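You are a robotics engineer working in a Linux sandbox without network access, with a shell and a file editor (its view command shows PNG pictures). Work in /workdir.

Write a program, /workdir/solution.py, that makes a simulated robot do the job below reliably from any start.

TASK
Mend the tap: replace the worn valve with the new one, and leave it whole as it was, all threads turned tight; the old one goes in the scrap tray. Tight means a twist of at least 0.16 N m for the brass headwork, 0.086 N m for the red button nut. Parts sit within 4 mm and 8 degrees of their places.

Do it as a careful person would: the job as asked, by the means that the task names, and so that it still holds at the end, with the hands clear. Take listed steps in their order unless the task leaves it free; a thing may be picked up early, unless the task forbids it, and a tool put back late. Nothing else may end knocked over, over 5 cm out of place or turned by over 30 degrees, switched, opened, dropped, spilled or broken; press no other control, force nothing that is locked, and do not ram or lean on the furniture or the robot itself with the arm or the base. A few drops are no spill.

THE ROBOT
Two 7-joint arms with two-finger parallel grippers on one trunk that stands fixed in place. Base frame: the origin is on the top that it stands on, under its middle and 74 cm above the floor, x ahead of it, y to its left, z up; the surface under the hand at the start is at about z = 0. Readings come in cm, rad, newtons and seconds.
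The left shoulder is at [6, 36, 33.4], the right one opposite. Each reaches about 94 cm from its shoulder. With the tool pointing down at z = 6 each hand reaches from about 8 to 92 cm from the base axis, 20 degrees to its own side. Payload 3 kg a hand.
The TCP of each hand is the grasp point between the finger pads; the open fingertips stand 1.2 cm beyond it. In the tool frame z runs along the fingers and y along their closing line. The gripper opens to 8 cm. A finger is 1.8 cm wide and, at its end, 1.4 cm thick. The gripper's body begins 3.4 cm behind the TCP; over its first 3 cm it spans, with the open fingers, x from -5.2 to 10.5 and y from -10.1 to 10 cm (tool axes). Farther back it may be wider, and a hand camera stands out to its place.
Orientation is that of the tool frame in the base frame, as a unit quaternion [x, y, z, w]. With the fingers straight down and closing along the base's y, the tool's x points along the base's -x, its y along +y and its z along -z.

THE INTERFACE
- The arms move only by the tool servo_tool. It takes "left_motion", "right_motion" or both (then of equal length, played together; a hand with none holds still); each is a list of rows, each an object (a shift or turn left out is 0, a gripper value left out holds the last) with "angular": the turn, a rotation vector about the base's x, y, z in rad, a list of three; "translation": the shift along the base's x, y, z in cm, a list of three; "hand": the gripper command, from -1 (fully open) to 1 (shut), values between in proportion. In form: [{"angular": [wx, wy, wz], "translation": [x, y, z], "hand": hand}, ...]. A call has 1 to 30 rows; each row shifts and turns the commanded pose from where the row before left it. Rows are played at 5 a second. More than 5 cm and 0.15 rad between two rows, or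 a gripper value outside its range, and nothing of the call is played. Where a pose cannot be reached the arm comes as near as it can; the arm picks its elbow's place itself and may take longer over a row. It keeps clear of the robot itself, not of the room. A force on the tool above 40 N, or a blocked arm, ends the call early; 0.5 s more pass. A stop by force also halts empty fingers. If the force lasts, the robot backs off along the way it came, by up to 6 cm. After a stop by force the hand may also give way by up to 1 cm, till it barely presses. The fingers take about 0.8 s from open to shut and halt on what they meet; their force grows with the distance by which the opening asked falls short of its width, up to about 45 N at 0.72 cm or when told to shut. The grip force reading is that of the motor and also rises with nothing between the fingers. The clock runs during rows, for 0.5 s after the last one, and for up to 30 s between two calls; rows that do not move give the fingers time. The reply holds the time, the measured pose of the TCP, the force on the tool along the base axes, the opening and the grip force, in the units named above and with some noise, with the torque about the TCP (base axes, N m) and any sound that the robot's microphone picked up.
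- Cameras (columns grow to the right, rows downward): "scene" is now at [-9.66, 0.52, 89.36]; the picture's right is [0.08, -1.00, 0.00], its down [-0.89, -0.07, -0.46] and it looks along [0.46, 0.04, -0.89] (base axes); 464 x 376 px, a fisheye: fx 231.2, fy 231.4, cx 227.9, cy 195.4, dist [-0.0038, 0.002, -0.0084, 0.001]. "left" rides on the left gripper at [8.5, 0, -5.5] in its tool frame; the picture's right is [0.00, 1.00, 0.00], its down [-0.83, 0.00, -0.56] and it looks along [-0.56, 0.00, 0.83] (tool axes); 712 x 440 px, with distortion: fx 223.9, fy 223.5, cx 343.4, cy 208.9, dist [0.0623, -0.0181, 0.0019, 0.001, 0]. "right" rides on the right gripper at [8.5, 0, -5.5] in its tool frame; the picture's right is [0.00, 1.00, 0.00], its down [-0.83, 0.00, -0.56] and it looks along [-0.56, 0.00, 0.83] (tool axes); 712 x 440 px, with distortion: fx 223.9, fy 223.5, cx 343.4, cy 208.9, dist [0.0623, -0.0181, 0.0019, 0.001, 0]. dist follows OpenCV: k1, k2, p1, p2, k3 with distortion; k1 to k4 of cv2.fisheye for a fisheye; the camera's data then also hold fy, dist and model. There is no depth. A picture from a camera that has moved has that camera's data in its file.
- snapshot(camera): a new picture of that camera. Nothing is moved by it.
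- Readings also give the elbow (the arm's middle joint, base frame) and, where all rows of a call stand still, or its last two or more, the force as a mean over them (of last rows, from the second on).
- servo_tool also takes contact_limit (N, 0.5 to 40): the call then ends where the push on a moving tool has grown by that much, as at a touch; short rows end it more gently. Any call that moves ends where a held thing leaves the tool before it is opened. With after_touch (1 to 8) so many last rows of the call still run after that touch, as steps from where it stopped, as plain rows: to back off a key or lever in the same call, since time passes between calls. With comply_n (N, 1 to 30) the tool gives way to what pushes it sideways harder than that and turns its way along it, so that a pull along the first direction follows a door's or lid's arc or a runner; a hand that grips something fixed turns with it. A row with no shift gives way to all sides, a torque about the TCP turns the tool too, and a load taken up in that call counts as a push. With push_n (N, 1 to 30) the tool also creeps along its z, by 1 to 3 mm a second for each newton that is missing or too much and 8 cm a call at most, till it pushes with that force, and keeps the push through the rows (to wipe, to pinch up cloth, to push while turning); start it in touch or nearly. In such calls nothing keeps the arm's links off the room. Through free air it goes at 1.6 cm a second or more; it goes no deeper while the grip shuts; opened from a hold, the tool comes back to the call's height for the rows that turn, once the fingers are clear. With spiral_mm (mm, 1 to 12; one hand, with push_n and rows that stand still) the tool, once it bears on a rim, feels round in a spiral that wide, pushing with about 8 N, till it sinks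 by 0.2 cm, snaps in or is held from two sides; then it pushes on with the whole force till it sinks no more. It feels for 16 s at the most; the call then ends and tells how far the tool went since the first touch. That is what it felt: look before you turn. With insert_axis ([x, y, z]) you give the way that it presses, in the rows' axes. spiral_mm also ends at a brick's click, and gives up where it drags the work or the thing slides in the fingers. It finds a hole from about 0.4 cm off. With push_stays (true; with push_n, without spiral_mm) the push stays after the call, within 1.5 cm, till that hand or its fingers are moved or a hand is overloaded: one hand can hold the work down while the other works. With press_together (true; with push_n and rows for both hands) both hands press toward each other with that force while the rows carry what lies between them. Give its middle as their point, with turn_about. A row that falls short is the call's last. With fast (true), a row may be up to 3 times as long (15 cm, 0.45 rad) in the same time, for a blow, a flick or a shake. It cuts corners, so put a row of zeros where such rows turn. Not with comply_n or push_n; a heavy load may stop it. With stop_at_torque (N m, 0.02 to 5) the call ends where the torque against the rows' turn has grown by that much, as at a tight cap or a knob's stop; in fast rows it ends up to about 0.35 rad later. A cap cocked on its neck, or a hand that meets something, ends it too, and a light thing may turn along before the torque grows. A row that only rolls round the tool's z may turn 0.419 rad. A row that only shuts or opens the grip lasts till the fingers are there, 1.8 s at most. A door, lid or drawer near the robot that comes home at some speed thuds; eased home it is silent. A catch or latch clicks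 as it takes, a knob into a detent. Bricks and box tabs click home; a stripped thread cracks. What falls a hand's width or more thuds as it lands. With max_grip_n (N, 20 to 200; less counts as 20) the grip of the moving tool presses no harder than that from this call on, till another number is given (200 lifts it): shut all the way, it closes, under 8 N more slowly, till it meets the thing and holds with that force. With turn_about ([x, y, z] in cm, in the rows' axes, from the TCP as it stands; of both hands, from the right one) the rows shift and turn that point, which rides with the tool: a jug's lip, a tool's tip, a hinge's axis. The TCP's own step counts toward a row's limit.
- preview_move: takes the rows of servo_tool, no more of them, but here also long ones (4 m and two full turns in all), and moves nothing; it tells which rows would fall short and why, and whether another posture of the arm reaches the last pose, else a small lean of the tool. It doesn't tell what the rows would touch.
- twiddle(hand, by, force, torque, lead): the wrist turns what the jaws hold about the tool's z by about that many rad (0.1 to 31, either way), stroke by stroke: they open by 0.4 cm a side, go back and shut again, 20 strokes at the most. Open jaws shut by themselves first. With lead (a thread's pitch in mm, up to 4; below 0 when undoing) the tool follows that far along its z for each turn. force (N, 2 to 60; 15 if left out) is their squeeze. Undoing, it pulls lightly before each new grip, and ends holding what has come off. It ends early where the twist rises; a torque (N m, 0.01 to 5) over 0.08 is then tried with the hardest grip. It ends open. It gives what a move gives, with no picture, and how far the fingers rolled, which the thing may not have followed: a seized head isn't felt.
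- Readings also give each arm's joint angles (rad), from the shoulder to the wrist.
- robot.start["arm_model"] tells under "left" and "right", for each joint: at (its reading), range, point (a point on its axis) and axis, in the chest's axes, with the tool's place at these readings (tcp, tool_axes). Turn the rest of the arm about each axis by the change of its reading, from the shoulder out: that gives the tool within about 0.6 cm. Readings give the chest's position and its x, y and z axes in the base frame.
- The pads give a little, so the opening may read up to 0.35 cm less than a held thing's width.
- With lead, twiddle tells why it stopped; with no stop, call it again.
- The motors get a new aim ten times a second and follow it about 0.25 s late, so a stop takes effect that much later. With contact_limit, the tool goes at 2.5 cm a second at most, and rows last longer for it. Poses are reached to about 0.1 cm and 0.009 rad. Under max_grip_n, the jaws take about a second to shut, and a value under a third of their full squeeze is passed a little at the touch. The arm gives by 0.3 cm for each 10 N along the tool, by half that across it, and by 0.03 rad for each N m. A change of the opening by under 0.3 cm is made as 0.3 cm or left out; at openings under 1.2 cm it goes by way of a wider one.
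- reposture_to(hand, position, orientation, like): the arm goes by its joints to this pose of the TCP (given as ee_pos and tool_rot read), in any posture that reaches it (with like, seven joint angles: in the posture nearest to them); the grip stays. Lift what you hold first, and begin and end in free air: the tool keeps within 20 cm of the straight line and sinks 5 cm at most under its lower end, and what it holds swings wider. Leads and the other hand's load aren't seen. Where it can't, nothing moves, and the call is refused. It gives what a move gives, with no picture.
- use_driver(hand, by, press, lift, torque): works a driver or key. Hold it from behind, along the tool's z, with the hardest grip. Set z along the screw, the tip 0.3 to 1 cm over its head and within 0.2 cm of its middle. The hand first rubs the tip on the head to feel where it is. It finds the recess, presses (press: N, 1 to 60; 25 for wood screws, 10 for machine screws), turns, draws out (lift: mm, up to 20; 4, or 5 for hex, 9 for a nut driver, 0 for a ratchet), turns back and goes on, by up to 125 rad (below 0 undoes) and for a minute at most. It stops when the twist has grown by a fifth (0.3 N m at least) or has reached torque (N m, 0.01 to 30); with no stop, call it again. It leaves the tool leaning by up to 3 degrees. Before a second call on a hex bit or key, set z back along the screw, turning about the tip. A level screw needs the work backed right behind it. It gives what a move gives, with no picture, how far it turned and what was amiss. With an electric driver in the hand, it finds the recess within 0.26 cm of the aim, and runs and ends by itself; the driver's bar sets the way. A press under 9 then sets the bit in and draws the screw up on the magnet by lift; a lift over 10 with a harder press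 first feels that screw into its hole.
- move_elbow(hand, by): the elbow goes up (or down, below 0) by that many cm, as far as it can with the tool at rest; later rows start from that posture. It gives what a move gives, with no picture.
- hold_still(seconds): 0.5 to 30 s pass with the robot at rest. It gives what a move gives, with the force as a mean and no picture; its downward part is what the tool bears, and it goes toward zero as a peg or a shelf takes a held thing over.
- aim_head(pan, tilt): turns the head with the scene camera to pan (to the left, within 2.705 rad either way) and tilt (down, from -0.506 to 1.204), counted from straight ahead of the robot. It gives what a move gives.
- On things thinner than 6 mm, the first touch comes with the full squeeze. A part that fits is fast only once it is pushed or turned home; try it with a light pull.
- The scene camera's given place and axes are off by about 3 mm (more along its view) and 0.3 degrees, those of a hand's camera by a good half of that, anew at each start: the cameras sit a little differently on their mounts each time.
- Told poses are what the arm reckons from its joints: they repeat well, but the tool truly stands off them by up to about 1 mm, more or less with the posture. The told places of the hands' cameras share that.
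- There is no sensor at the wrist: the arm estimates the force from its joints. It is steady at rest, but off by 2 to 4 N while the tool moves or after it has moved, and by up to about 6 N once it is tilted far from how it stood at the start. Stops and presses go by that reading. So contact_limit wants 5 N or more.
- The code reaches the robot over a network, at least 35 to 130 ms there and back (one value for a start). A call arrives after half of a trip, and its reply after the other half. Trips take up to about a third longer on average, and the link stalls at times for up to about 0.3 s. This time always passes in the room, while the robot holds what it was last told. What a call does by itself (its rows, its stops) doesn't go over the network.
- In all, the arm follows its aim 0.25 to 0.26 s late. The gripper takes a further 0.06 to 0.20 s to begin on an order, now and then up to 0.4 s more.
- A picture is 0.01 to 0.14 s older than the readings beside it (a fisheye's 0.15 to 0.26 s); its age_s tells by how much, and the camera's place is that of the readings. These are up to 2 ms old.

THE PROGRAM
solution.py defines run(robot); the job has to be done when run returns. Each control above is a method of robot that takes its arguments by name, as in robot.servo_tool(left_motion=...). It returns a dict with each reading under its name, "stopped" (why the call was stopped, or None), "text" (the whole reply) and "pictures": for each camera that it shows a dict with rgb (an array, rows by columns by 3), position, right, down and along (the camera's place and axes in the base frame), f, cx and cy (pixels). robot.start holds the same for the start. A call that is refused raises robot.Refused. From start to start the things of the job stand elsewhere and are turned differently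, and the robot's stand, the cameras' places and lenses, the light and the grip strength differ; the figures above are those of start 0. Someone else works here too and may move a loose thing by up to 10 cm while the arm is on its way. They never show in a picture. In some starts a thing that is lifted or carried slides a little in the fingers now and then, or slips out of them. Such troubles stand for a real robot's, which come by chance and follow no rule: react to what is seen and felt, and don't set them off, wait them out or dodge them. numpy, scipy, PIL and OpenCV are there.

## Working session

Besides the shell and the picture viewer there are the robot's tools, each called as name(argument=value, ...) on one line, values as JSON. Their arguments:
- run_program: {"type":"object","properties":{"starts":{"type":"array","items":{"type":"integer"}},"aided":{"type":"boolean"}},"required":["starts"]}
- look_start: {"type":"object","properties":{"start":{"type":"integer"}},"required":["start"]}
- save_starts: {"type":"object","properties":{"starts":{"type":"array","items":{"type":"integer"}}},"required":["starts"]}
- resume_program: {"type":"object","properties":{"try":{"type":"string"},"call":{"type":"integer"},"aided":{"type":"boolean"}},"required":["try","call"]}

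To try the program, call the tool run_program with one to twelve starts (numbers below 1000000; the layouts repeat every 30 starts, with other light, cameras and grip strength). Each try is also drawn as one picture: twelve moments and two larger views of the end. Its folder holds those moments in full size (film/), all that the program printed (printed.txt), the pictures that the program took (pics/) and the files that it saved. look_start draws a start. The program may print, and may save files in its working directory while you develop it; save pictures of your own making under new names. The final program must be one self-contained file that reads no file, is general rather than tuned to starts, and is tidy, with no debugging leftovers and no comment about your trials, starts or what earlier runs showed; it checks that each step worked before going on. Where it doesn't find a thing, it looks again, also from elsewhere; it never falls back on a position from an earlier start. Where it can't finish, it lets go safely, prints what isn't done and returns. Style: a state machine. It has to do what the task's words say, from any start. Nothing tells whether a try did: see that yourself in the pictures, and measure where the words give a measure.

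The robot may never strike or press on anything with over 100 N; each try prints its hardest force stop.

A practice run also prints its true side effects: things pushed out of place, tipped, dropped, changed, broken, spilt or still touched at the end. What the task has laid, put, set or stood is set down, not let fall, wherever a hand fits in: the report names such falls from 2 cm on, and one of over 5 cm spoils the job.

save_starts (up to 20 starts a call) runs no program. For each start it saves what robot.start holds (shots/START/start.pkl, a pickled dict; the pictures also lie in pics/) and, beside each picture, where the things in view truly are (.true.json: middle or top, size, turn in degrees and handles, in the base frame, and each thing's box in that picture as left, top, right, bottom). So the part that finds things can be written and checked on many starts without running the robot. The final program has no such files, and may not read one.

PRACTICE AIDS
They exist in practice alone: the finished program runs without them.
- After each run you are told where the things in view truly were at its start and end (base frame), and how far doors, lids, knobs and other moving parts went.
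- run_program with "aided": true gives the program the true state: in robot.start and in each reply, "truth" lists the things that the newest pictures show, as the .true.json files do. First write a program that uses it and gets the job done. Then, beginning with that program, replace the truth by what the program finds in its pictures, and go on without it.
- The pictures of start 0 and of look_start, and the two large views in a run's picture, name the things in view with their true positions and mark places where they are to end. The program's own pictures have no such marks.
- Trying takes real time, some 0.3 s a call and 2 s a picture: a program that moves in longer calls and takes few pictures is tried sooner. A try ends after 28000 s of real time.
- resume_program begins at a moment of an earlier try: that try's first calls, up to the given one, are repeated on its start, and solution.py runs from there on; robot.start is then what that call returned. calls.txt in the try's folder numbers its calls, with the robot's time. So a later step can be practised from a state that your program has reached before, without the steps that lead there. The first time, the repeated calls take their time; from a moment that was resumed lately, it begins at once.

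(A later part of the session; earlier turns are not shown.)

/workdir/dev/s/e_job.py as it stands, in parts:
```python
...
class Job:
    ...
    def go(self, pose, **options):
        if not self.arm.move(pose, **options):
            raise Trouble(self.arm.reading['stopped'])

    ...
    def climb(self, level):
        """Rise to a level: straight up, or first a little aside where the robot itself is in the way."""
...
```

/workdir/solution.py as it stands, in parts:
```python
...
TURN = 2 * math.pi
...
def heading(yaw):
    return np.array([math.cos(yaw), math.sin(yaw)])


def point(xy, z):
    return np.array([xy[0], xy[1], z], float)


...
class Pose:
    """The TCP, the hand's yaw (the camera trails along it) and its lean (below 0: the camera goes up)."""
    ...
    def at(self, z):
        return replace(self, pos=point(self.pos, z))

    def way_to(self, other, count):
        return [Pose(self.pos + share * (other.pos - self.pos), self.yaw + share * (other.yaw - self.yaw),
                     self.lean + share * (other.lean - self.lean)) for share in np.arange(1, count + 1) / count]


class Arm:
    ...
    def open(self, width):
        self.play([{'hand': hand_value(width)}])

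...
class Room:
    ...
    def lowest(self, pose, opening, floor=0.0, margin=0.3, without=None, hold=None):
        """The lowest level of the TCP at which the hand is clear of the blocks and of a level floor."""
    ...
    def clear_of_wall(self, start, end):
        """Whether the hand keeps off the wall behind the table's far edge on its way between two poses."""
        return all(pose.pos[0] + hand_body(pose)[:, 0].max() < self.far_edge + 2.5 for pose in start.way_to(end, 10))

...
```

```bash
cd /workdir; sed -n 380,760p dev/s/e_job.py
```

```text
            return pose
        self.rest()
        for pose in filter(self.in_reach, from_rest):
            return pose
        raise OutOfReach

    def hover(self, pose, opening=None):
        """Rise, and fly till the hand is over the pose."""
        arm = self.arm
        if distance(arm.pose.pos, pose.pos) + abs(arm.pose.yaw - pose.yaw) + abs(arm.pose.lean - pose.lean) > 0.6:
            if not self.room.clear_of_wall(arm.pose, pose):
                self.rest()
            level = self.flight_level(pose)
            if arm.pose.pos[2] < level:
                self.go(arm.pose.at(level))
            if abs(pose.yaw - arm.pose.yaw) > 1.2 and arm.pose.lean == 0 and distance(arm.pose.pos, self.room.tap.xy) < 6:
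                self.turn(float(np.clip(pose.yaw, *arm.yaw_range(arm.pose.pos))))
            self.go(pose.at(max(level, pose.pos[2])), width=opening)
        else:
            self.go(pose.at(max(arm.pose.pos[2], pose.pos[2])))
        self.settle(arm.pose)
        if opening is not None and abs(arm.width - opening) > 0.3:
            arm.open(opening)
        self.check_hold()

    def fly(self, pose, opening=None):
        """Go to a pose from above. Where anything may be in the way, the hand sinks slowly and stops at a touch."""
        arm = self.arm
        self.hover(pose, opening)
        safe = max(pose.pos[2], self.room.lowest(pose, arm.width, LOOSE_TOP, hold=self.hold))
        if arm.pose.pos[2] > safe + 0.05:
            self.go(pose.at(safe))
        if arm.pose.pos[2] > pose.pos[2] + 0.05:
            self.go(pose, step=0.5, contact_limit=9)

    def touch(self, z):
        """Lower the hand to z or till it meets something. Tells whether it met something."""
        pose = self.arm.pose
        return z < pose.pos[2] - 0.02 and not self.arm.move(pose.at(z), step=0.15, contact_limit=6)

    def lift(self):
        self.go(self.arm.pose.at(self.arm.pose.pos[2] + 1.5), step=0.5)
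        self.check_hold()

    def let_go(self, opening):
        arm, self.hold = self.arm, None
        arm.move(arm.pose.at(arm.pose.pos[2] + 0.03))
        arm.open(opening)
        clear = self.room.lowest(arm.pose, opening, LOOSE_TOP) + 0.3
        if clear > arm.pose.pos[2]:
            self.go(arm.pose.at(clear), step=2.0)

    def ease(self, slack):
        """Rest the arm where the hand leans, the elbow has drifted aside or the wrist has folded over."""
        arm = self.arm
        if arm.pose.lean or abs(arm.joints[2]) > slack or abs(arm.joints[4]) > 1.5:
            self.rest()

    def rest(self):
        """Draw the hand up and back, and put the arm in its easy posture."""
        arm = self.arm
        back = np.array([min(arm.pose.pos[0], REST[0]), *REST[1:]]) if arm.pose.lean else REST
        while arm.pose.pos[2] < (level := self.flight_level(replace(arm.pose, pos=back))):
            self.climb(level + 0.1)
        if arm.joints[1] > 0.2 and 0.4 < abs(arm.joints[2]) < QUARTER:
            arm.use(self.robot.move_elbow, by=30)
        with suppress(OutOfReach):
            self.go(replace(arm.pose, pos=back))
        yaw, bearing = self.near_yaw(arm.pose.yaw, REST), arm.bearing(REST)
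        for _ in range(8):
            with suppress(self.robot.Refused):
                arm.use(self.robot.reposture_to, position=REST.tolist(), orientation=orientation(yaw).as_quat().tolist(),
                        like=[bearing, -0.2, 0.0, 2.5, 0.0, 0.8, bearing - yaw])
                break
        self.check_hold()

    def climb(self, level):
        """Rise to a level: straight up, or first a little aside where the robot itself is in the way."""
        arm, start = self.arm, self.arm.pose
        for far, turn, side in product((0, 3, 6), (0, -0.7, 0.7), np.arange(8) * TURN / 8):
            aside = Pose(start.pos + point(far * heading(-side), 0), start.yaw + turn, start.lean)
            low = start.pos[2]
            if far or turn:
                low = max(low, *(self.room.lowest(pose, arm.width, hold=self.hold) for pose in start.way_to(aside, 5)))
            way = [start.at(low), aside.at(low), aside.at(max(low, level))][0 if far or turn else 2:]
            if (far or not side) and (aside.pos[0] <= start.pos[0] or self.room.clear_of_wall(start, aside)) and arm.reaches(way):
                return [self.go(pose) for pose in way]
        raise OutOfReach

    # ---- Holding and feeling ---------------------------------------------------------------------

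    def grip(self, width, force=LIGHT):
        """Shut the fingers on the part. The headwork's gland is so low that they first go down onto its shoulder."""
        arm = self.arm
        if self.part is HEADWORK and width == HEADWORK.width:
            self.go(arm.pose.at(arm.pose.pos[2] + 0.2))
            arm.open(HEADWORK.shoulder[1])
            self.touch(arm.pose.pos[2] - 0.7)
        arm.shut(force)
        if not -0.33 < arm.width - width < 0.45:
            raise Trouble('it is not between the fingers')

    def still_held(self):
        return self.arm.width > self.hold.width - 0.33

    def check_hold(self):
        if self.hold and not self.still_held():
            raise Trouble('it has slipped out of the fingers')

    def comes_away(self):
        """Whether the gripped part follows a light pull."""
        arm, before = self.arm, self.arm.measured[2]
        arm.move(arm.pose.at(before))
        for _ in range(2):
            arm.move(arm.pose.at(before + 0.7), step=0.1, contact_limit=8)
            if not 0.12 < arm.measured[2] - before < 0.45:
                break
        return arm.measured[2] - before > 0.35

    def goes_home(self, pose):
        """Lower the held part to a pose on the tap, feeling round for the way in where it meets a rim."""
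        arm, part, home = self.arm, self.part, pose.pos[2]
        self.fly(pose.at(home + part.entry - part.mouth + 0.5))
        if self.touch(home - 0.5) and arm.measured[2] > home + 0.3:
            self.check_hold()
            arm.play([{}] * 3, push_n=8, spiral_mm=3, insert_axis=[0, 0, -1])
            arm.adopt()
            self.touch(home - 0.5)
        self.check_hold()
        if arm.measured[2] > home + 0.3:
            self.lift()
            return False
        return True

    def stroke(self, start, end, force, rise=0.0, ease=0.0):
        """With the open fingers round the part on the tap: grip it at one yaw and turn it to another,
        at first slowly by the angle ease."""
        arm = self.arm
        if abs(arm.pose.yaw - start) > 0.01:
            self.turn(start)
        self.settle(replace(arm.pose, pos=point(self.room.tap.xy, arm.pose.pos[2])))
        self.grip(self.part.width, force)
        self.grips.append(Pose(arm.measured, start))
        if ease:
            self.turn(start + math.copysign(ease, end - start), step=0.1)
        if abs(arm.pose.yaw - end) > 0.01:
            self.turn(end, rise=rise)
        self.grips.append(Pose(arm.measured, end))
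        self.centre_tap()

    def take_up(self):
        """Lift the gripped part from where it lay loose."""
        del self.room.loose[self.part]
        self.room.failed.clear()
        self.lift()

    def come_off(self, foot):
        """Lift the gripped part, whose foot is at that level, off the tap."""
        arm, part = self.arm, self.part
        self.hold = Hold.of(part, Place(point(arm.pose.pos, foot + part.shape.height / 2)), arm.pose, part.width)
        self.room.stack.remove(part)
        self.lift()

    def feel(self, yaw):
        """The level of the part's foot on the tap, by a touch on its shoulder."""
        room, arm, part = self.room, self.arm, self.part
        height, opening = part.shoulder
        over_foot, above = height + TIP + 0.08, Pose(point(room.tap.xy, OVER_TAP), yaw)
        if arm.pose.pos[2] < OVER_TAP:
            self.go(arm.pose.at(OVER_TAP))
        self.hover(above, opening)
        met = not arm.move(above.at(part.seat + over_foot + 0.5), step=0.4, contact_limit=7)
        if not (met or self.touch(part.seat + over_foot - 0.6)):
            room.stack.remove(part)
            self.unseen += [*room.neighbours(room.tap.xy, 15), part]
            raise Trouble('it is not on the tap')
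        if arm.measured[2] - over_foot > part.entry + 1:
            raise Trouble('something else is on the tap')
        return arm.measured[2] - over_foot

    def reach_round(self, yaw):
        """Put the open fingers round the part on the tap. Tells the level of its foot."""
        arm, part = self.arm, self.part
        foot = self.feel(yaw)
        foot = part.seat if foot < part.seat + 0.06 else foot
        self.go(arm.pose.at(arm.pose.pos[2] + 0.2))
        arm.open(part.opening)
        self.go(arm.pose.at(foot + part.grip), step=0.4, contact_limit=9)
        return foot

    def centre_tap(self):
        """Each grip centres the hand on the tap's axis along its closing line; the pictures are put right to match."""
        closing = np.array([heading(grip.yaw + QUARTER) for grip in self.grips])
        offsets = [line @ (grip.pos[:2] - self.room.tap.xy) for line, grip in zip(closing, self.grips)]
        shift = np.linalg.lstsq(closing, offsets, rcond=0.2)[0]
        self.room.tap.middle[:2] += shift
        self.error[6:] += shift

    # ---- Choosing poses --------------------------------------------------------------------------

    def crosswise(self, pose, opening):
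        """A clear pose at right angles to a straight grip on a round part, or None."""
        low, high = self.arm.yaw_range(pose.pos)
        for turn in (QUARTER, -QUARTER):
            other = replace(pose, yaw=pose.yaw + turn)
            if self.part is not HANDLE and pose.lean == 0 and low < other.yaw < high and all(
                    self.room.lowest(on_way, opening, without=self.part) <= pose.pos[2] for on_way in pose.way_to(other, 5)):
                return other
        return None

    def pick_poses(self, place, opening):
        """Clear poses to grip the part in, the best first. A fallen part is taken with the hand leaning
        against the turn that will stand it up."""
        room, part, shape = self.room, self.part, self.part.shape
        ranked = []
        if place.tilt == 0:
            target = place.middle + [0, 0, part.grip - shape.height / 2]
            yaws = self.yaws(target, place.yaw + QUARTER / 2, QUARTER) if part is HANDLE else self.yaws(target, step=math.pi / 16)
            choices = [(yaw, lean, 10 * abs(lean)) for yaw, lean in product(yaws, (0.0, -0.2, 0.25, -0.35, 0.4, -0.5, 0.55, -0.65))]
        else:
            target = place.put(np.array([0, 0, part.side_grip[0] - shape.height / 2]))
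            step = math.pi if place.tilt < math.pi else QUARTER if part is HANDLE else math.pi / 6
            choices = []
            for yaw, lean in product(self.yaws(target, place.yaw, step), np.arange(-0.9, 0.6, 0.07)):
                forward = place.tilt < math.pi and math.cos(yaw - place.yaw) > 0
                choices.append((yaw, lean, 10 * (lean + 0.9 if forward else 0.55 - lean)))
        for yaw, lean, cost in choices:
            pose = Pose(target, yaw, lean)
            pose = pose.at(max(target[2], place.middle[2] - shape.rest(place.tilt) + finger_depth(lean)))
            margins = [margin for margin in (0.3, 0.0, -0.3) if room.lowest(pose, opening, margin=margin, without=part) <= pose.pos[2]]
            if margins:
                single = place.tilt == 0 and not self.crosswise(pose, opening)
                cramped = max(0.0, lean * math.cos(yaw - self.arm.bearing(target)))
                ranked.append((cost - 4 * margins[0] + single + 3 * cramped + 0.1 * abs(yaw - self.arm.pose.yaw), pose))
        return [pose for _, pose in sorted(ranked, key=lambda entry: entry[0])]

    def round_loose(self, yaw, lean, back=0.0):
        """The pose, but for its level, with the fingertips either side of the loose part, or so far back from there."""
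        return Pose(point(self.room.loose[self.part].xy - (0.6 * lean + math.copysign(back, lean)) * heading(yaw), 0), yaw, lean)

    def fetch_poses(self, opening):
        """Clear poses from which the fingers can slide round the part, with nothing else between them:
        low, straight and near ones first, turned anew at each try."""
        room, part = self.room, self.part
        block, ranked = room.loose_block(part), []
        for yaw, lean, back in product(self.yaws(block.xy), (0.0, -0.25, 0.25, -0.5, 0.5, -0.7, -0.9), (0.0, 0.8, 2.2)):
            pose = self.round_loose(yaw, lean, back)
            level = max(block.top - 3, *(room.lowest(pose, width, margin=0.1, without=part) + 0.05 for width in np.linspace(0, opening, 4)))
            if level < block.top + 0.7:
                ranked.append((level + abs(lean) + back + 0.2 * math.cos(2 * yaw + 2 * len(room.failed)), pose.at(level)))
        return [pose for _, pose in sorted(ranked, key=lambda entry: entry[0])]

    def set_down_poses(self):
        """Clear poses in which the held part stands on a free spot, those that leave it most upright first.
        The cover rolls over onto its dome unless it is laid down squarely on one of its faces."""
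        room, hold, arm = self.room, self.hold, self.arm
        if self.part is WORN_VALVE:
            outward = heading(arm.bearing(room.tray.xy))
            spots, floor = [room.tray.xy + out * outward for out in (1.5, 3.0, -1.5)], TRAY_FLOOR
        else:
            spots, floor = room.free_spots(self.part)[self.tries[self.part] % 12::12][:6], 0.0

        def askew(lean):
            tilt = hold.place(Pose(np.zeros(3), 0.0, lean)).tilt
            topples = self.part is COVER and tilt > 0.7 and all(abs(tilt - face - 0.04) > 0.03 for face in COVER.shape.tilts)
            return tilt + topples

        for lean, spot in product(sorted(np.round(np.arange(-1.5, 0.95, 0.05), 2) + 0.0, key=askew), spots):
            gap = 0.05 if abs(lean) < 0.3 else {COVER: 0.05, HANDLE: 1.8}.get(self.part, 0.6)
            for yaw in self.yaws(spot, arm.pose.yaw, math.pi / 6):
                pose = hold.pose(spot, floor, yaw, lean)
                if room.lowest(pose, min(hold.width + 1.6, 8.0)) <= pose.pos[2] + gap:
                    yield pose

    def fit_poses(self):
        """Poses in which the held part stands on the tap, turned as it should be."""
        room, arm, part, hold = self.room, self.arm, self.part, self.hold
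        high = arm.yaw_range(room.tap.xy)[1]
        if part is HANDLE:
            yaws = [self.near_yaw(room.tap.yaw + self.square_yaw - hold.spin, room.tap.xy, QUARTER)]
        elif part is HEADWORK:
            yaws = [high - 0.2 - (high - 0.2 - room.tap.yaw - self.handle_yaw + hold.spin) % QUARTER]
        else:
            yaws = [high - 0.8] if part.turns else [self.near_yaw(arm.pose.yaw, room.tap.xy), *self.yaws(room.tap.xy)]
        return [hold.pose(room.tap.xy, part.mouth, yaw, 0.0) for yaw in yaws]

    # ---- Looking ---------------------------------------------------------------------------------

    def look(self):
        return View(self.robot.snapshot(camera='right')['pictures']['right'], self.error)

    def survey_views(self):
        return [View(picture, self.error) for picture in self.surveyed]

    def tour(self, stations):
        views = []
        for station in stations:
            self.ease(1.2)
            self.fly(station, 8.0)
            views.append(self.look())
        return views

    def look_at(self, xy, floor, shy_of=(), away=8.0):
        """A near view of the part at xy; with shy_of, a slanting one from another side than those yaws."""
        middle = point(xy, floor + self.part.shape.height / 2)

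        def poses():
            for lean, ahead in [(0.0, 6.0), (0.0, 0.0), (0.4, 6.0), (-0.3, 0.0), (0.6, 8.0), (-0.6, 0.0)][bool(shy_of):]:
                for yaw in self.yaws(xy, self.arm.pose.yaw, math.pi / 8):
                    if all(abs(wrap(yaw - other)) > 1.5 for other in shy_of):
                        pose = Pose(middle - orientation(yaw, lean).apply([ahead, 0, away]), yaw, lean)
                        clear = pose.at(max(pose.pos[2], self.room.lowest(pose, 8.0, LOOSE_TOP) + 0.1))
                        in_sight = floor > BODY_TOP / 2 or self.room.in_sight(xy, clear.pos + pose.rot.apply(CAMERA), self.part)
                        if in_sight and clear.pos[2] < pose.pos[2] + 6:
                            yield clear

        self.fly(self.first_in_reach(poses()), 8.0)
        return self.look()

    def see_on_tap(self):
        room, part = self.room, self.part
        view = self.look_at(room.tap.xy, part.seat, away=4.0)
        place = find_part([view], part.shape, room.tap.xy, [part.seat], 0.5, tilts=[0.0])
        if place.score < 0.25:
            raise Trouble('it does not show on the tap')
        return place

    def examine(self, xy):
        """The part's place if it lies near xy, or None. Unless it plainly stands upright it is seen from three sides."""
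        room, views, yaws, place = self.room, [], [], Place(point(xy, 0))
        self.ease(1.2)
        with suppress(OutOfReach):
            while len(views) < 3:
                views.append(self.look_at(place.xy, room.levels(place.xy)[-1], yaws))
                yaws.append(self.arm.pose.yaw)
                if len(views) == 1:
                    place = find_part(views, self.part.shape, xy, room.levels(xy), 3.0)
                if place.score < 0.3 or place.tilt == 0 and place.score > 0.5:
                    break
        if not views:
            return None
        place = find_part(views, self.part.shape, place.xy, room.levels(place.xy), 1.0)
        return place if place.score > 0.36 and room.could_lie_at(place.xy, self.part, views) else None

    def search(self, near):
        """Look over the table for the part: first for what has changed since the survey, then for anything small.
        A change that looks like no posture of the part may be the part lying askew; such a place has no score."""
        room, part, found, suspects = self.room, self.part, [], []
        for stations, earlier in ((STATIONS, self.survey_views()), (SPARE_STATIONS, None)):
            views = self.tour(stations)
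            room.see_tray(views, room.tray.xy, 18)
            spots = [xy for xy in oddities(views, earlier, point(near, 0.6), room.tap_points()) if room.could_lie_at(xy, part, views)]
            strange = [xy for xy in spots if not room.parts_at(xy, part)]
            for xy in strange[:4] + [xy for xy in spots if room.parts_at(xy, part)][:3] if earlier else strange[:8]:
                found += filter(None, [self.examine(xy)])
                if found and found[-1].score > 0.5:
                    break
            if found:
                return max(found, key=lambda place: place.score)
            suspects += strange[:3] if earlier else []
            if not all(map(room.failures, suspects)):
                break
        if not suspects:
            self.tries[part] += PATIENCE // 3
            raise Trouble('it is nowhere to be seen')
        xy, tilt = min(suspects, key=lambda xy: 10 * room.failures(xy) + distance(xy, near)), min(part.shape.tilts, key=part.shape.rest)
        return Place(point(xy, room.levels(xy)[-1] + part.shape.rest(tilt)), 0.0, tilt)


def run(robot):
    Job(robot).run()
```

```bash
cd /workdir; cat dev/s/z_dev.py dev/s/x3.py; cat dev/lg.sh dev/lc.sh dev/ed.py; ls; ls runs 2>/dev/null | tail -5
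```

```text
# ---- development harness ----
import pickle, time, traceback
LOG = open('log.txt', 'w')
def log(*a):
    print(*a, file=LOG); LOG.flush()
def r2(v, n=2): return np.round(np.asarray(v, float), n).tolist()
TRUE = {NUT: 'red button nut', HANDLE: 'cross handle', COLLAR: 'black spindle collar', COVER: 'bell cover', HEADWORK: 'brass headwork', NEW_VALVE: 'new valve', WORN_VALVE: 'worn valve'}

class Spy:
    def __init__(s, robot):
        s.r = robot; s.start = robot.start; s.Refused = robot.Refused; s.T = {}; s.n = 0; s.t = 0; s.job = None; s.state = ''; s.previews = 0
        s.note(robot.start)
    def note(s, rep):
        for t in rep.get('truth', []) or []: s.T[t['name']] = dict(t, seen=s.n)
        s.t = rep.get('t', s.t)
    def snapshot(s, camera):
        rep = s.r.snapshot(camera=camera); s.n += 1; s.note(rep)
        pic = dict(rep['pictures'][camera]); ok, pic['rgb'] = cv2.imencode('.png', pic['rgb'])
        pickle.dump(dict(pic=pic, truth=rep.get('truth'), known=dict(s.T), error=s.job.error.copy(), tap=s.job.room.tap and (s.job.room.tap.middle.copy(), s.job.room.tap.yaw)), open('%03d_%s.pk' % (s.n, s.state), 'wb'))
        return rep
    def preview_move(s, **k):
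        s.previews += 1; return s.r.preview_move(**k)
    def __getattr__(s, name):
        f = getattr(s.r, name)
        def call(**k):
            rep = f(**k); s.note(rep)
            rows = k.get('right_motion'); opts = {a: b for a, b in k.items() if 'motion' not in a}
            if 'left_motion' not in k:
                log('      . %6.1f' % rep['t'], name[:5], len(rows or []), [r['hand'] for r in rows or [] if 'hand' in r] or '', opts or '', r2(rep['right_ee_pos']), 'F', rep['right_wrist_force'], 'T', rep['right_ft_torque'][2], 'w', rep['right_grip_width'], 'q', r2(rep['right_joint angles'], 1), (rep['stopped'] or '')[:90], *[l for l in rep['text'].split('\n') if l.startswith(('fingers', 'strokes', 'sound', 'heard', 'the right tool'))])
            return rep
        return call

def truth(spy, part):
    t = spy.T.get(TRUE[part])
    return '-' if not t else '%s yaw %s tilt %s%s' % (t['centre'], t['yaw'], t.get('tilt'), '' if t['seen'] == spy.n else ' (old)')
def show(p): return p and '%s yaw %d tilt %d score %.2f' % (r2(p.middle), math.degrees(p.yaw), math.degrees(p.tilt), p.score)

def spied(name, after=None):
    plain = getattr(Job, name)
    def state(self, *a, **k):
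        spy = self.robot
        if after is None:
            spy.state = name + '_' + self.part.name.split()[-1]
            if name != 'choose': log('%6.1f' % spy.t, name.upper(), self.part.name, 'previews', spy.previews, 'cpu %.0f' % time.process_time())
        try: out = plain(self, *a, **k)
        except (Trouble, spy.Refused) as e:
            log('   TROUBLE in', name, ':', str(e)[:200]); raise
        if after: log('  ', name, after(self, out, *a))
        return out
    setattr(Job, name, state)
for _n in ('survey', 'aim', 'choose', 'take', 'unscrew', 'set_down', 'find', 'pick', 'fetch', 'fit', 'screw', 'tighten_headwork', 'tighten_nut', 'check', 'recover', 'give_up', 'finish'): spied(_n)
spied('examine', lambda s, out, xy: '%s -> %s | true %s' % (r2(xy, 1), show(out), truth(s.robot, s.part)))
spied('see_on_tap', lambda s, out: '%s | true %s' % (show(out), truth(s.robot, s.part)))
spied('feel', lambda s, out, yaw: 'foot-seat %s' % (out and round(out - s.part.seat, 2)))
spied('first_in_reach', lambda s, p, poses: '%s yaw %.2f lean %.2f' % (r2(p.pos), p.yaw, p.lean))
_centre = Job.centre_tap
def centre(s):
    _centre(s); log('      centre', r2(s.room.tap.xy), r2(s.error[6:]))
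Job.centre_tap = centre
_screw = Job.screw
def screw(s):
    s.look(); log('   contact', truth(s.robot, s.part), 'wanted', round(math.degrees(s.room.tap.yaw + s.handle_yaw)), 'axis', r2(s.room.tap.xy)); return _screw(s)
Job.screw = screw
_locate = locate
def locate(views, shape, guess, reach, *a, **k):
    out = _locate(views, shape, guess, reach, *a, **k)
    if shape is not BUTTON: log('      locate', [n for n in ('PLATE', 'TRAY', 'BOARD', 'TUB', 'LEAFLET') if globals()[n] is shape][0], show(out))
    return out
_find_part = find_part
def find_part(views, *a, **k):
    out = _find_part(views, *a, **k); log('      find_part', len(views), show(out)); return out

def run(robot):
    spy = Spy(robot); job = spy.job = Job(spy)
    try: job.run()
    except Exception:
        log(traceback.format_exc()); print(traceback.format_exc()[-900:])
    log('END', spy.t, 'troubles', {p.name: n for p, n in job.tries.items()})

# ---- experiment: drops anywhere on the way ----
_hover = Job.hover
RNG = DROP = None
def rng(s):
    global RNG, DROP
    if RNG is None:
        RNG = np.random.default_rng(int(1000 * abs(s.robot.start['right_ee_pos'][0] + s.robot.start['right_ee_pos'][1])))
        cases = [(p, st) for p in (NUT, HANDLE, COLLAR, COVER, HEADWORK) for st in ('set_down', 'fit')] + [(WORN_VALVE, 'set_down'), (NEW_VALVE, 'fit')]
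        DROP = [cases[i] for i in RNG.choice(len(cases), 3, replace=False)]
    return RNG
def hover(s, pose, opening=None):
    arm, r = s.arm, rng(s)
    case = (s.part, s.robot.state.rsplit('_', 1)[0])
    if s.hold and case in DROP and distance(arm.pose.pos, pose.pos) > 8:
        DROP.remove(case)
        level = s.flight_level(pose)
        if arm.pose.pos[2] < level: s.go(arm.pose.at(level))
        share = r.uniform(0.0, 1.0)
        mid = Pose(point(arm.pose.pos + share * (pose.pos - arm.pose.pos), level), arm.pose.yaw + share * (pose.yaw - arm.pose.yaw), arm.pose.lean)
        s.go(mid)
        tipped = replace(mid, lean=-r.uniform(0.0, 0.45))
        if arm.reaches([tipped]) and s.room.lowest(tipped, 8.0, hold=s.hold) < level: s.go(tipped)
        log('   INJECTED DROP', s.part.name, r2(arm.pose.pos), 'lean %.2f' % arm.pose.lean)
        arm.open(min(8, s.hold.width + 2)); arm.shut(LIGHT)
        raise Trouble('injected drop')
    return _hover(s, pose, opening)
Job.hover = hover
_th = Job.tighten_headwork
def th(s):
    out = _th(s); k = int(rng(s).integers(0, 3)); s.square_yaw += k * math.pi / 3; log('   INJECTED square error', k * 60); return out
Job.tighten_headwork = th
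#!/bin/bash
# top-level log of a run between two sim times
awk -v a=${2:-0} -v b=${3:-9999} '/^ *[0-9]+\.[0-9] [A-Z]/{t=$1} t>=a&&t<=b&&!/^      /{print}' /workdir/runs/$1/log.txt | sed 's/ previews.*//' | cut -c1-${4:-170}
#!/bin/bash
# all lines of a run's log between two sim times
awk -v a=$2 -v b=$3 '/^ *[0-9]+\.[0-9] [A-Z]/{t=$1} /^      \. /{t=$2} t>=a&&t<=b&&!/centre/{print}' /workdir/runs/$1/log.txt | sed 's/ previews.*//; s/^      //; s/ T -\?[0-9.]* / /' | cut -c1-${4:-200}
def sub(f, a, b):
    f='/workdir/dev/s/'+{'A':'a_arm','B':'b_see','C':'c_things','D':'d_room','J':'e_job','Z':'z_dev'}.get(f,f)+'.py'
    s=open(f).read(); assert s.count(a)==1, (f, a, s.count(a)); open(f,'w').write(s.replace(a,b))
__pycache__
dev
pics
runs
shots
solution.py
start0
040_start71
040_start72
040_start73
040_start74
040_start75
```

```bash
cd /workdir; python3 - <<'E'
exec(open('/workdir/dev/ed.py').read())
s=open('dev/s/e_job.py').read()
a=s.index('    def climb(self, level):'); b=s.index('    # ---- Holding and feeling')
new='''    def climb(self, level):
        """Rise to a level: straight up, or first a little aside where the robot itself is in the way."""
        room, arm, start = self.room, self.arm, self.arm.pose

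        def ways():
            yield [start.at(level)]
            for far, turn, side in product((3, 6), (0, -0.7, 0.7), np.arange(0, -TURN, -TURN / 8)):
                aside = Pose(start.pos + point(far * heading(side), 0), start.yaw + turn, start.lean)
                low = max(start.pos[2], *(room.lowest(pose, arm.width, hold=self.hold) for pose in start.way_to(aside, 5)))
                if aside.pos[0] <= start.pos[0] or room.clear_of_wall(start, aside):
                    yield [start.at(low), aside.at(low), aside.at(max(low, level))]

        way = next(filter(arm.reaches, ways()), None)
        if way is None:
            raise OutOfReach
        for pose in way:
            self.go(pose)

'''
open('dev/s/e_job.py','w').write(s[:a]+new+s[b:])
E
dev/mk2.sh z_dev.py x3.py; python3 -m pyflakes solution.py 2>/dev/null | head
```

```text
1633 /workdir/solution.py
```

```bash
cd /workdir; grep -n "def climb" -A20 dev/s/e_job.py; tail -3 solution.py; ls runs | tail -3
```

```text
456:    def climb(self, level):
457-        """Rise to a level: straight up, or first a little aside where the robot itself is in the way."""
458-        room, arm, start = self.room, self.arm, self.arm.pose
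459-
460-        def ways():
461-            yield [start.at(level)]
462-            for far, turn, side in product((3, 6), (0, -0.7, 0.7), np.arange(0, -TURN, -TURN / 8)):
463-                aside = Pose(start.pos + point(far * heading(side), 0), start.yaw + turn, start.lean)
464-                low = max(start.pos[2], *(room.lowest(pose, arm.width, hold=self.hold) for pose in start.way_to(aside, 5)))
465-                if aside.pos[0] <= start.pos[0] or room.clear_of_wall(start, aside):
466-                    yield [start.at(low), aside.at(low), aside.at(max(low, level))]
467-
468-        way = next(filter(arm.reaches, ways()), None)
469-        if way is None:
470-            raise OutOfReach
471-        for pose in way:
472-            self.go(pose)
473-
474-    # ---- Holding and feeling ---------------------------------------------------------------------
475-
476-    def grip(self, width, force=LIGHT):
def th(s):
    out = _th(s); k = int(rng(s).integers(0, 3)); s.square_yaw += k * math.pi / 3; log('   INJECTED square error', k * 60); return out
Job.tighten_headwork = th
040_start73
040_start74
040_start75
```

run_program(starts=[71,74,75,39,102,103], aided=true)

```text
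start 71: the program ran to its end; ended at 2434 s after 2328 calls; force stops 0; side effects: none; picture: runs/041_start71/film.png
truly, at the start (base frame, cm): pillar tap middle [25.5, 23.6, 4.8], turned -119.0 degrees; new valve middle [27.5, 41.2, 2.6], turned -92.0 degrees; bell cover middle [26.8, 22.9, 11.0], turned -119.0 degrees; black spindle collar middle [26.8, 22.9, 13.1], turned -119.0 degrees; cross handle middle [26.8, 22.9, 14.4], turned -119.0 degrees; red button nut middle [26.8, 22.9, 15.6], turned -119.0 degrees; scrap top [29.1, -13.9, 0.4], turned -110.0 degrees; tap leaflet middle [49.1, 56.9, 13.3], turned -86.0 degrees; spares board middle [27.5, 41.2, 0.5], turned -92.0 degrees; orange t-shirt middle [59.3, 18.9, 3.6], its own corners (two of the hem, then the upper outer ends) [[51.4, 18.5, 0.5], [58.6, 19.3, 0.5], [64.2, 9.1, 0.5], [53.8, 26.6, 0.5]], the middle of its top edge [67.7, 16.6, 0.9], 21% lying open
truly, at the end (base frame, cm): pillar tap middle [25.5, 23.6, 4.8], turned -119.0 degrees; new valve middle [26.8, 22.9, 9.8], turned -92.0 degrees; bell cover middle [35.1, 8.1, 1.5], turned -145.0 degrees; black spindle collar middle [33.8, 18.8, 0.6], turned -112.0 degrees; cross handle middle [34.8, -0.3, 0.7], turned -149.0 degrees; brass headwork middle [34.8, 8.0, 3.9], turned -130.0 degrees; red button nut middle [27.9, 5.9, 0.6], turned -40.0 degrees; worn valve middle [30.4, -12.9, 2.1], turned -119.0 degrees; scrap top [29.1, -13.9, 0.4], turned -110.0 degrees; spares board middle [27.5, 41.2, 0.5], turned -92.0 degrees; tap leaflet middle [49.1, 56.9, 13.3], turned -86.0 degrees; orange t-shirt middle [59.3, 18.9, 3.6], its own corners (two of the hem, then the upper outer ends) [[51.4, 18.5, 0.5], [58.6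, 19.3, 0.5], [64.2, 9.1, 0.5], [53.8, 26.6, 0.5]], the middle of its top edge [67.7, 16.6, 0.9], 21% lying open; white washing tub middle [59.0, 18.0, 4.5], turned -90.0 degrees
bell cover: injected drop
spindle collar: looking for it
brass headwork: injected drop
brass headwork: looking for it
brass headwork: looking for it
brass headwork: it is not between the fingers
brass headwork: looking for it
brass headwork: it is not between the fingers
brass headwork: looking for it
brass headwork: it is not between the fingers
brass headwork: looking for it
brass headwork: it is not between the fingers
brass headwork: looking for it
brass headwork: it is not between the fingers
brass headwork: looking for it
brass headwork: it is not between the fingers
brass headwork: looking for it
brass headwork: it is not between the fingers
brass headwork: looking for it
brass headwork: it is not between the fingers
brass headwork: looking for it
brass headwork: it is not between the fingers
brass headwork: looking for it
brass headwork: it is not between the fingers
brass headwork: the hand cannot get there
brass headwork: looking for it
brass headwork: it is nowhere to be seen
Not done: the brass headwork is not fitted, the bell cover is not fitted, the spindle collar is not fitted, the cross handle is not fitted, the red button nut is not fitted

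start 74: the program ran to its end; ended at 1539 s after 1087 calls; force stops 0; side effects: none; picture: runs/041_start74/film.png
truly, at the start (base frame, cm): pillar tap middle [27.9, 20.2, 4.8], turned -66.0 degrees; new valve middle [22.0, 42.0, 2.6], turned -90.0 degrees; bell cover middle [29.3, 20.8, 11.0], turned -66.0 degrees; black spindle collar middle [29.3, 20.8, 13.1], turned -66.0 degrees; cross handle middle [29.3, 20.8, 14.4], turned -66.0 degrees; red button nut middle [29.3, 20.8, 15.6], turned -66.0 degrees; scrap top [23.1, -11.4, 0.4], turned -102.0 degrees; tap leaflet middle [42.5, 58.7, 13.3], turned -91.0 degrees; orange t-shirt middle [54.3, 18.9, 3.6], its own corners (two of the hem, then the upper outer ends) [[46.4, 18.5, 0.5], [53.6, 19.3, 0.5], [59.2, 9.1, 0.5], [48.8, 26.6, 0.5]], the middle of its top edge [62.7, 16.6, 0.9], 21% lying open; white washing tub middle [54.0, 18.0, 4.5], turned -90.0 degrees; spares board middle [22.0, 42.0, 0.5], turned -90.0 degrees
truly, at the end (base frame, cm): pillar tap middle [27.9, 20.2, 4.8], turned -67.0 degrees; new valve middle [29.3, 20.7, 9.8], turned -90.0 degrees; bell cover middle [29.3, 20.8, 11.0], turned -68.0 degrees; black spindle collar middle [29.3, 20.8, 13.1], turned -66.0 degrees; cross handle middle [29.3, 20.8, 14.4], turned -70.0 degrees; red button nut middle [29.3, 20.8, 15.6], turned 77.0 degrees; worn valve middle [23.8, -10.3, 2.1], turned -35.0 degrees; scrap top [23.1, -11.4, 0.4], turned -102.0 degrees; tap leaflet middle [42.5, 58.7, 13.3], turned -91.0 degrees; scrap tray middle [23.1, -11.4, 1.3], turned -102.0 degrees
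red button nut: injected drop
red button nut: looking for it
brass headwork: injected drop
brass headwork: it is not on the tap
brass headwork: looking for it
brass headwork: looking for it
brass headwork: the hand cannot get there
brass headwork: looking for it
red button nut: the hand cannot get there
red button nut: looking for it
red button nut: injected drop
The tap is mended and the worn valve is in the scrap tray.

start 75: the program ran to its end; ended at 1360 s after 971 calls; force stops 0; side effects: none; picture: runs/041_start75/film.png
truly, at the start (base frame, cm): pillar tap middle [22.4, 13.6, 4.8], turned -131.0 degrees; new valve middle [32.0, 37.0, 2.6], turned -90.0 degrees; bell cover middle [23.5, 12.6, 11.0], turned -131.0 degrees; cross handle middle [23.5, 12.6, 14.4], turned -131.0 degrees; scrap top [34.3, -15.4, 0.4], turned -117.0 degrees; tap leaflet middle [53.8, 53.3, 13.3], turned -91.0 degrees; spares board middle [32.0, 37.0, 0.5], turned -90.0 degrees; scrap tray middle [34.3, -15.4, 1.3], turned -117.0 degrees; orange t-shirt middle [64.3, 13.9, 3.6], its own corners (two of the hem, then the upper outer ends) [[56.4, 13.5, 0.5], [63.6, 14.3, 0.5], [69.2, 4.1, 0.5], [58.8, 21.6, 0.5]], the middle of its top edge [72.7, 11.6, 0.9], 21% lying open
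truly, at the end (base frame, cm): pillar tap middle [22.4, 13.6, 4.8], turned -131.0 degrees; new valve middle [23.5, 12.6, 9.8], turned -90.0 degrees; bell cover middle [23.5, 12.6, 11.0], turned -100.0 degrees; black spindle collar middle [23.6, 12.6, 13.1], turned -61.0 degrees; cross handle middle [23.5, 12.6, 14.4], turned -131.0 degrees; red button nut middle [23.5, 12.6, 15.6], turned -78.0 degrees; worn valve middle [35.7, -14.7, 2.1], turned -160.0 degrees; scrap top [34.2, -15.6, 0.4], turned -116.0 degrees; scrap tray middle [34.2, -15.6, 1.3], turned -116.0 degrees; tap leaflet middle [53.8, 53.3, 13.3], turned -91.0 degrees
spindle collar: injected drop
spindle collar: looking for it
bell cover: injected drop
bell cover: it is not on the tap
bell cover: looking for it
brass headwork: injected drop
brass headwork: looking for it
bell cover: the hand cannot get there
bell cover: stopped in row 3 (right hand): the held thing left the tool; the commanded pose is now the measured one
bell cover: looking for it
The tap is mended and the worn valve is in the scrap tray.

start 39: the program ran to its end; ended at 598 s after 599 calls; force stops 0; side effects: none; picture: runs/041_start39/film.png
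truly, at the start (base frame, cm): pillar tap middle [20.2, 15.2, 4.8], turned -172.0 degrees; bell cover middle [20.4, 13.7, 11.0], turned -172.0 degrees; cross handle middle [20.4, 13.7, 14.4], turned -172.0 degrees; scrap top [27.5, -17.7, 0.4], turned -79.0 degrees; tap leaflet middle [44.2, 51.3, 13.3], turned -92.0 degrees; orange t-shirt middle [54.3, 13.9, 3.6], its own corners (two of the hem, then the upper outer ends) [[46.4, 13.5, 0.5], [53.6, 14.3, 0.5], [59.2, 4.1, 0.5], [48.8, 21.6, 0.5]], the middle of its top edge [62.7, 11.6, 0.9], 21% lying open; white washing tub middle [54.0, 13.0, 4.5], turned -90.0 degrees; spares board middle [22.0, 37.0, 0.5], turned -90.0 degrees
truly, at the end (base frame, cm): pillar tap middle [20.2, 15.2, 4.8], turned -172.0 degrees; new valve middle [22.0, 37.0, 2.6], turned -90.0 degrees; bell cover middle [20.4, 13.7, 11.0], turned -172.0 degrees; cross handle middle [20.4, 13.7, 14.4], turned -172.0 degrees; scrap top [27.5, -17.7, 0.4], turned -79.0 degrees; scrap tray middle [27.5, -17.7, 1.3], turned -79.0 degrees; tap leaflet middle [44.2, 51.3, 13.3], turned -92.0 degrees
red button nut: injected drop
red button nut: looking for it
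red button nut: it is nowhere to be seen
red button nut: looking for it
red button nut: it is nowhere to be seen
red button nut: looking for it
red button nut: it is nowhere to be seen
Not done: the worn valve is not in the scrap tray, the new valve is not fitted, the brass headwork is not fitted, the bell cover is not fitted, the spindle collar is not fitted, the cross handle is not fitted, the red button nut is not fitted

start 102: the program did not end by itself; ended at 7733 s after 42689 calls; force stops 0; side effects: tp cover is still touched; picture: runs/041_start102/film.png
truly, at the start (base frame, cm): pillar tap middle [18.8, 9.5, 4.8], turned -70.0 degrees; bell cover middle [20.2, 10.0, 11.0], turned -70.0 degrees; cross handle middle [20.2, 10.0, 14.4], turned -70.0 degrees; scrap top [26.1, -14.9, 0.4], turned -88.0 degrees; tap leaflet middle [44.3, 53.4, 13.3], turned -87.0 degrees
truly, at the end (base frame, cm): pillar tap middle [18.8, 9.5, 4.8], turned -70.0 degrees; bell cover middle [-6.3, -21.2, 18.2], turned 80.0 degrees; black spindle collar middle [40.2, -15.9, 0.6], turned -70.0 degrees; cross handle middle [31.1, 12.1, 0.7], turned 102.0 degrees; brass headwork middle [20.2, 10.0, 12.3], turned -70.0 degrees; red button nut middle [29.8, -4.8, 0.6], turned 90.0 degrees; worn valve middle [27.5, -14.1, 2.1], turned -100.0 degrees; scrap top [26.1, -15.1, 0.4], turned -86.0 degrees; scrap tray middle [26.1, -15.1, 1.3], turned -86.0 degrees; tap leaflet middle [44.3, 53.4, 13.3], turned -87.0 degrees
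cross handle: injected drop
cross handle: looking for it
bell cover: injected drop
bell cover: looking for it
new valve: injected drop
new valve: looking for it
bell cover: looking for it
bell cover: it is not between the fingers
bell cover: looking for it
bell cover: the hand cannot get there
bell cover: the hand cannot get there
bell cover: the hand cannot get there
bell cover: the hand cannot get there
bell cover: the hand cannot get there
bell cover: the hand cannot get there
bell cover: the hand cannot get there
bell cover: the hand cannot get there
bell cover: the hand cannot get there
bell cover: the hand cannot get there
bell cover: the hand cannot get there
bell cover: the hand cannot get there
bell cover: the hand cannot get there
bell cover: the hand cannot get there

start 103: the program ran to its end; ended at 969 s after 758 calls; force stops 0; side effects: none; picture: runs/041_start103/film.png
truly, at the start (base frame, cm): pillar tap middle [19.9, 17.8, 4.8], turned -66.0 degrees; new valve middle [27.0, 37.0, 2.6], turned -90.0 degrees; bell cover middle [21.2, 18.4, 11.0], turned -66.0 degrees; black spindle collar middle [21.2, 18.4, 13.1], turned -66.0 degrees; cross handle middle [21.2, 18.4, 14.4], turned -66.0 degrees; scrap top [28.2, -14.9, 0.4], turned -109.0 degrees; tap leaflet middle [48.9, 52.7, 13.3], turned -85.0 degrees; orange t-shirt middle [59.3, 13.9, 3.6], its own corners (two of the hem, then the upper outer ends) [[51.4, 13.5, 0.5], [58.6, 14.3, 0.5], [64.2, 4.1, 0.5], [53.8, 21.6, 0.5]], the middle of its top edge [67.7, 11.6, 0.9], 21% lying open; white washing tub middle [59.0, 13.0, 4.5], turned -90.0 degrees
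truly, at the end (base frame, cm): 
worn valve: injected drop
worn valve: looking for it
bell cover: injected drop
bell cover: it is not on the tap
bell cover: looking for it
cross handle: looking for it
cross handle: it is nowhere to be seen
cross handle: looking for it
cross handle: it is nowhere to be seen
cross handle: looking for it
cross handle: it is nowhere to be seen
Not done: the bell cover is not fitted, the spindle collar is not fitted, the cross handle is not fitted, the red button nut is not fitted
```

```bash
cd /workdir; dev/lg.sh 041_start102 600 99999 150 | head -70; tail -5 runs/041_start102/log.txt | cut -c1-220
```

```text
 616.1 FIND spindle collar
   first_in_reach [36.75, -10.95, 8.6] yaw 2.17 lean 0.00
   examine [40.1, -15.9] -> [40.18, -15.99, 0.6] yaw 0 tilt 0 score 0.75 | true [40.2, -15.9, 0.6] yaw -70.0 tilt 0
 618.5 FIND red button nut
   first_in_reach [26.44, 0.05, 8.6] yaw 2.17 lean 0.00
   first_in_reach [29.85, -4.83, 8.6] yaw 3.74 lean 0.00
   first_in_reach [29.85, -4.83, 8.6] yaw 0.60 lean 0.00
   examine [29.8, -4.9] -> [29.93, -4.81, 0.6] yaw 6 tilt 180 score 0.52 | true [29.8, -4.8, 0.6] yaw 90.0 tilt 180
 635.6 FIND new valve
   first_in_reach [40.26, -9.93, 9.65] yaw 0.60 lean 0.00
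   first_in_reach [35.32, -13.31, 9.65] yaw -0.97 lean 0.00
   first_in_reach [35.32, -13.31, 9.65] yaw 2.17 lean 0.00
   examine [35.3, -13.3] -> [35.32, -13.31, 0.77] yaw 68 tilt 107 score 0.66 | true [35.3, -13.4, 0.7] yaw 90.0 tilt 107
 649.2 PICK new valve
   first_in_reach [35.58, -12.64, 1.62] yaw 1.20 lean -0.69
 660.1 SET_DOWN new valve
   first_in_reach [47.89, -18.56, 2.81] yaw 1.20 lean 0.70
 682.8 FIND new valve
   first_in_reach [50.31, -12.3, 9.65] yaw 1.20 lean 0.00
   examine [48.1, -17.9] -> [47.8, -18.64, 1.65] yaw 0 tilt 0 score 0.80 | true [47.8, -18.6, 1.7] yaw -112.0 tilt 0
 685.8 PICK new valve
   first_in_reach [47.8, -18.64, 2.9] yaw 1.18 lean 0.00
 701.1 FIT new valve
   first_in_reach [20.21, 10.04, 11.0] yaw 2.75 lean 0.00
 713.1 CHECK new valve
   feel foot-seat -0.03
 728.0 FIND brass headwork
   first_in_reach [23.59, 24.37, 11.35] yaw 2.75 lean 0.00
   examine [29.1, 22.1] -> [29.08, 22.03, 3.35] yaw 111 tilt 0 score 0.59 | true [29.0, 22.0, 3.3] yaw -68.0 tilt 0
 732.7 PICK brass headwork
   first_in_reach [29.08, 22.03, 3.6] yaw 2.75 lean 0.00
 756.8 FIT brass headwork
   first_in_reach [20.21, 10.04, 12.97] yaw 4.30 lean 0.00
   contact [20.2, 10.0, 12.8] yaw -68.0 tilt 0 wanted 20 axis [20.21, 10.04]
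 765.3 SCREW brass headwork
 809.3 TIGHTEN_HEADWORK brass headwork
   feel foot-seat 0.02
   first_in_reach [22.27, 15.67, 16.25] yaw 1.22 lean 0.00
   see_on_tap [20.18, 10.02, 12.25] yaw 108 tilt 0 score 0.57 | true [20.2, 10.0, 12.3] yaw -70.0 tilt 0
   feel foot-seat -0.01
   first_in_reach [22.27, 15.67, 16.25] yaw 1.22 lean 0.00
   see_on_tap [20.19, 10.01, 12.25] yaw 110 tilt 0 score 0.57 | true [20.2, 10.0, 12.3] yaw -70.0 tilt 0
   INJECTED square error 60
 862.7 CHECK brass headwork
   feel foot-seat -0.02
 870.7 FIND bell cover
   first_in_reach [23.59, -16.03, 9.9] yaw 1.22 lean 0.00
   first_in_reach [23.13, -19.75, 9.54] yaw -0.35 lean -0.30
   first_in_reach [18.5, -19.04, 11.6] yaw 3.18 lean 0.40
   examine [21.5, -21.7] -> None | true [-5.9, -26.6, 1.8] yaw 75.0 tilt 143
   first_in_reach [26.61, -18.16, 9.9] yaw 0.60 lean 0.00
   first_in_reach [20.43, -17.04, 9.54] yaw 2.17 lean -0.30
   first_in_reach [19.77, -20.35, 11.6] yaw 3.74 lean 0.40
   examine [21.7, -21.6] -> None | true [-5.9, -26.6, 1.8] yaw 75.0 tilt 143
   first_in_reach [14.59, -10.63, 9.9] yaw 3.27 lean 0.00
   first_in_reach [21.4, -11.87, 9.9] yaw 1.70 lean 0.00
   first_in_reach [21.4, -11.87, 9.9] yaw 0.13 lean 0.00
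   examine [20.5, -9.9] -> None | true [-5.9, -26.6, 1.8] yaw 75.0 tilt 143
   first_in_reach [46.33, -15.2, 9.5] yaw 0.13 lean 0.00
   examine [40.4, -16.0] -> None | true [-5.9, -26.6, 1.8] yaw 75.0 tilt 143
   first_in_reach [35.93, -4.32, 9.5] yaw 0.13 lean 0.00
   first_in_reach [28.05, -7.46, 9.5] yaw 1.70 lean 0.00
   first_in_reach [28.05, -7.46, 9.5] yaw 3.27 lean 0.00
   examine [30.0, -5.1] -> None | true [-5.9, -26.6, 1.8] yaw 75.0 tilt 143
   first_in_reach [25.15, 10.82, 12.6] yaw 3.27 lean 0.00
   first_in_reach [29.75, 12.26, 12.6] yaw 1.70 lean 0.00
   first_in_reach [29.75, 12.26, 11.1] yaw -0.27 lean 0.00
   examine [31.1, 11.6] -> None | true [-5.9, -26.6, 1.8] yaw 75.0 tilt 143
 992.9 FETCH bell cover
   first_in_reach [21.79, -21.48, 4.02] yaw 0.52 lean -0.25
   TROUBLE in set_down : the hand cannot get there
7463.5 RECOVER bell cover previews 41282 cpu 1769
      . 7683.6 servo 5   [-6.48, -20.54, 18.29] F [2.9, -0.7, 1.1] T -0.09 w 3.89 q [1.1, -0.3, 1.0, 2.8, 0.4, 1.5, -0.1] 
7683.6 SET_DOWN bell cover previews 41282 cpu 1769
      . 7685.4 servo 5   [-6.48, -20.54, 18.29] F [2.9, -0.7, 1.1] T -0.09 w 3.89 q [1.1, -0.3, 1.0, 2.8, 0.4, 1.5, -0.1] 
```

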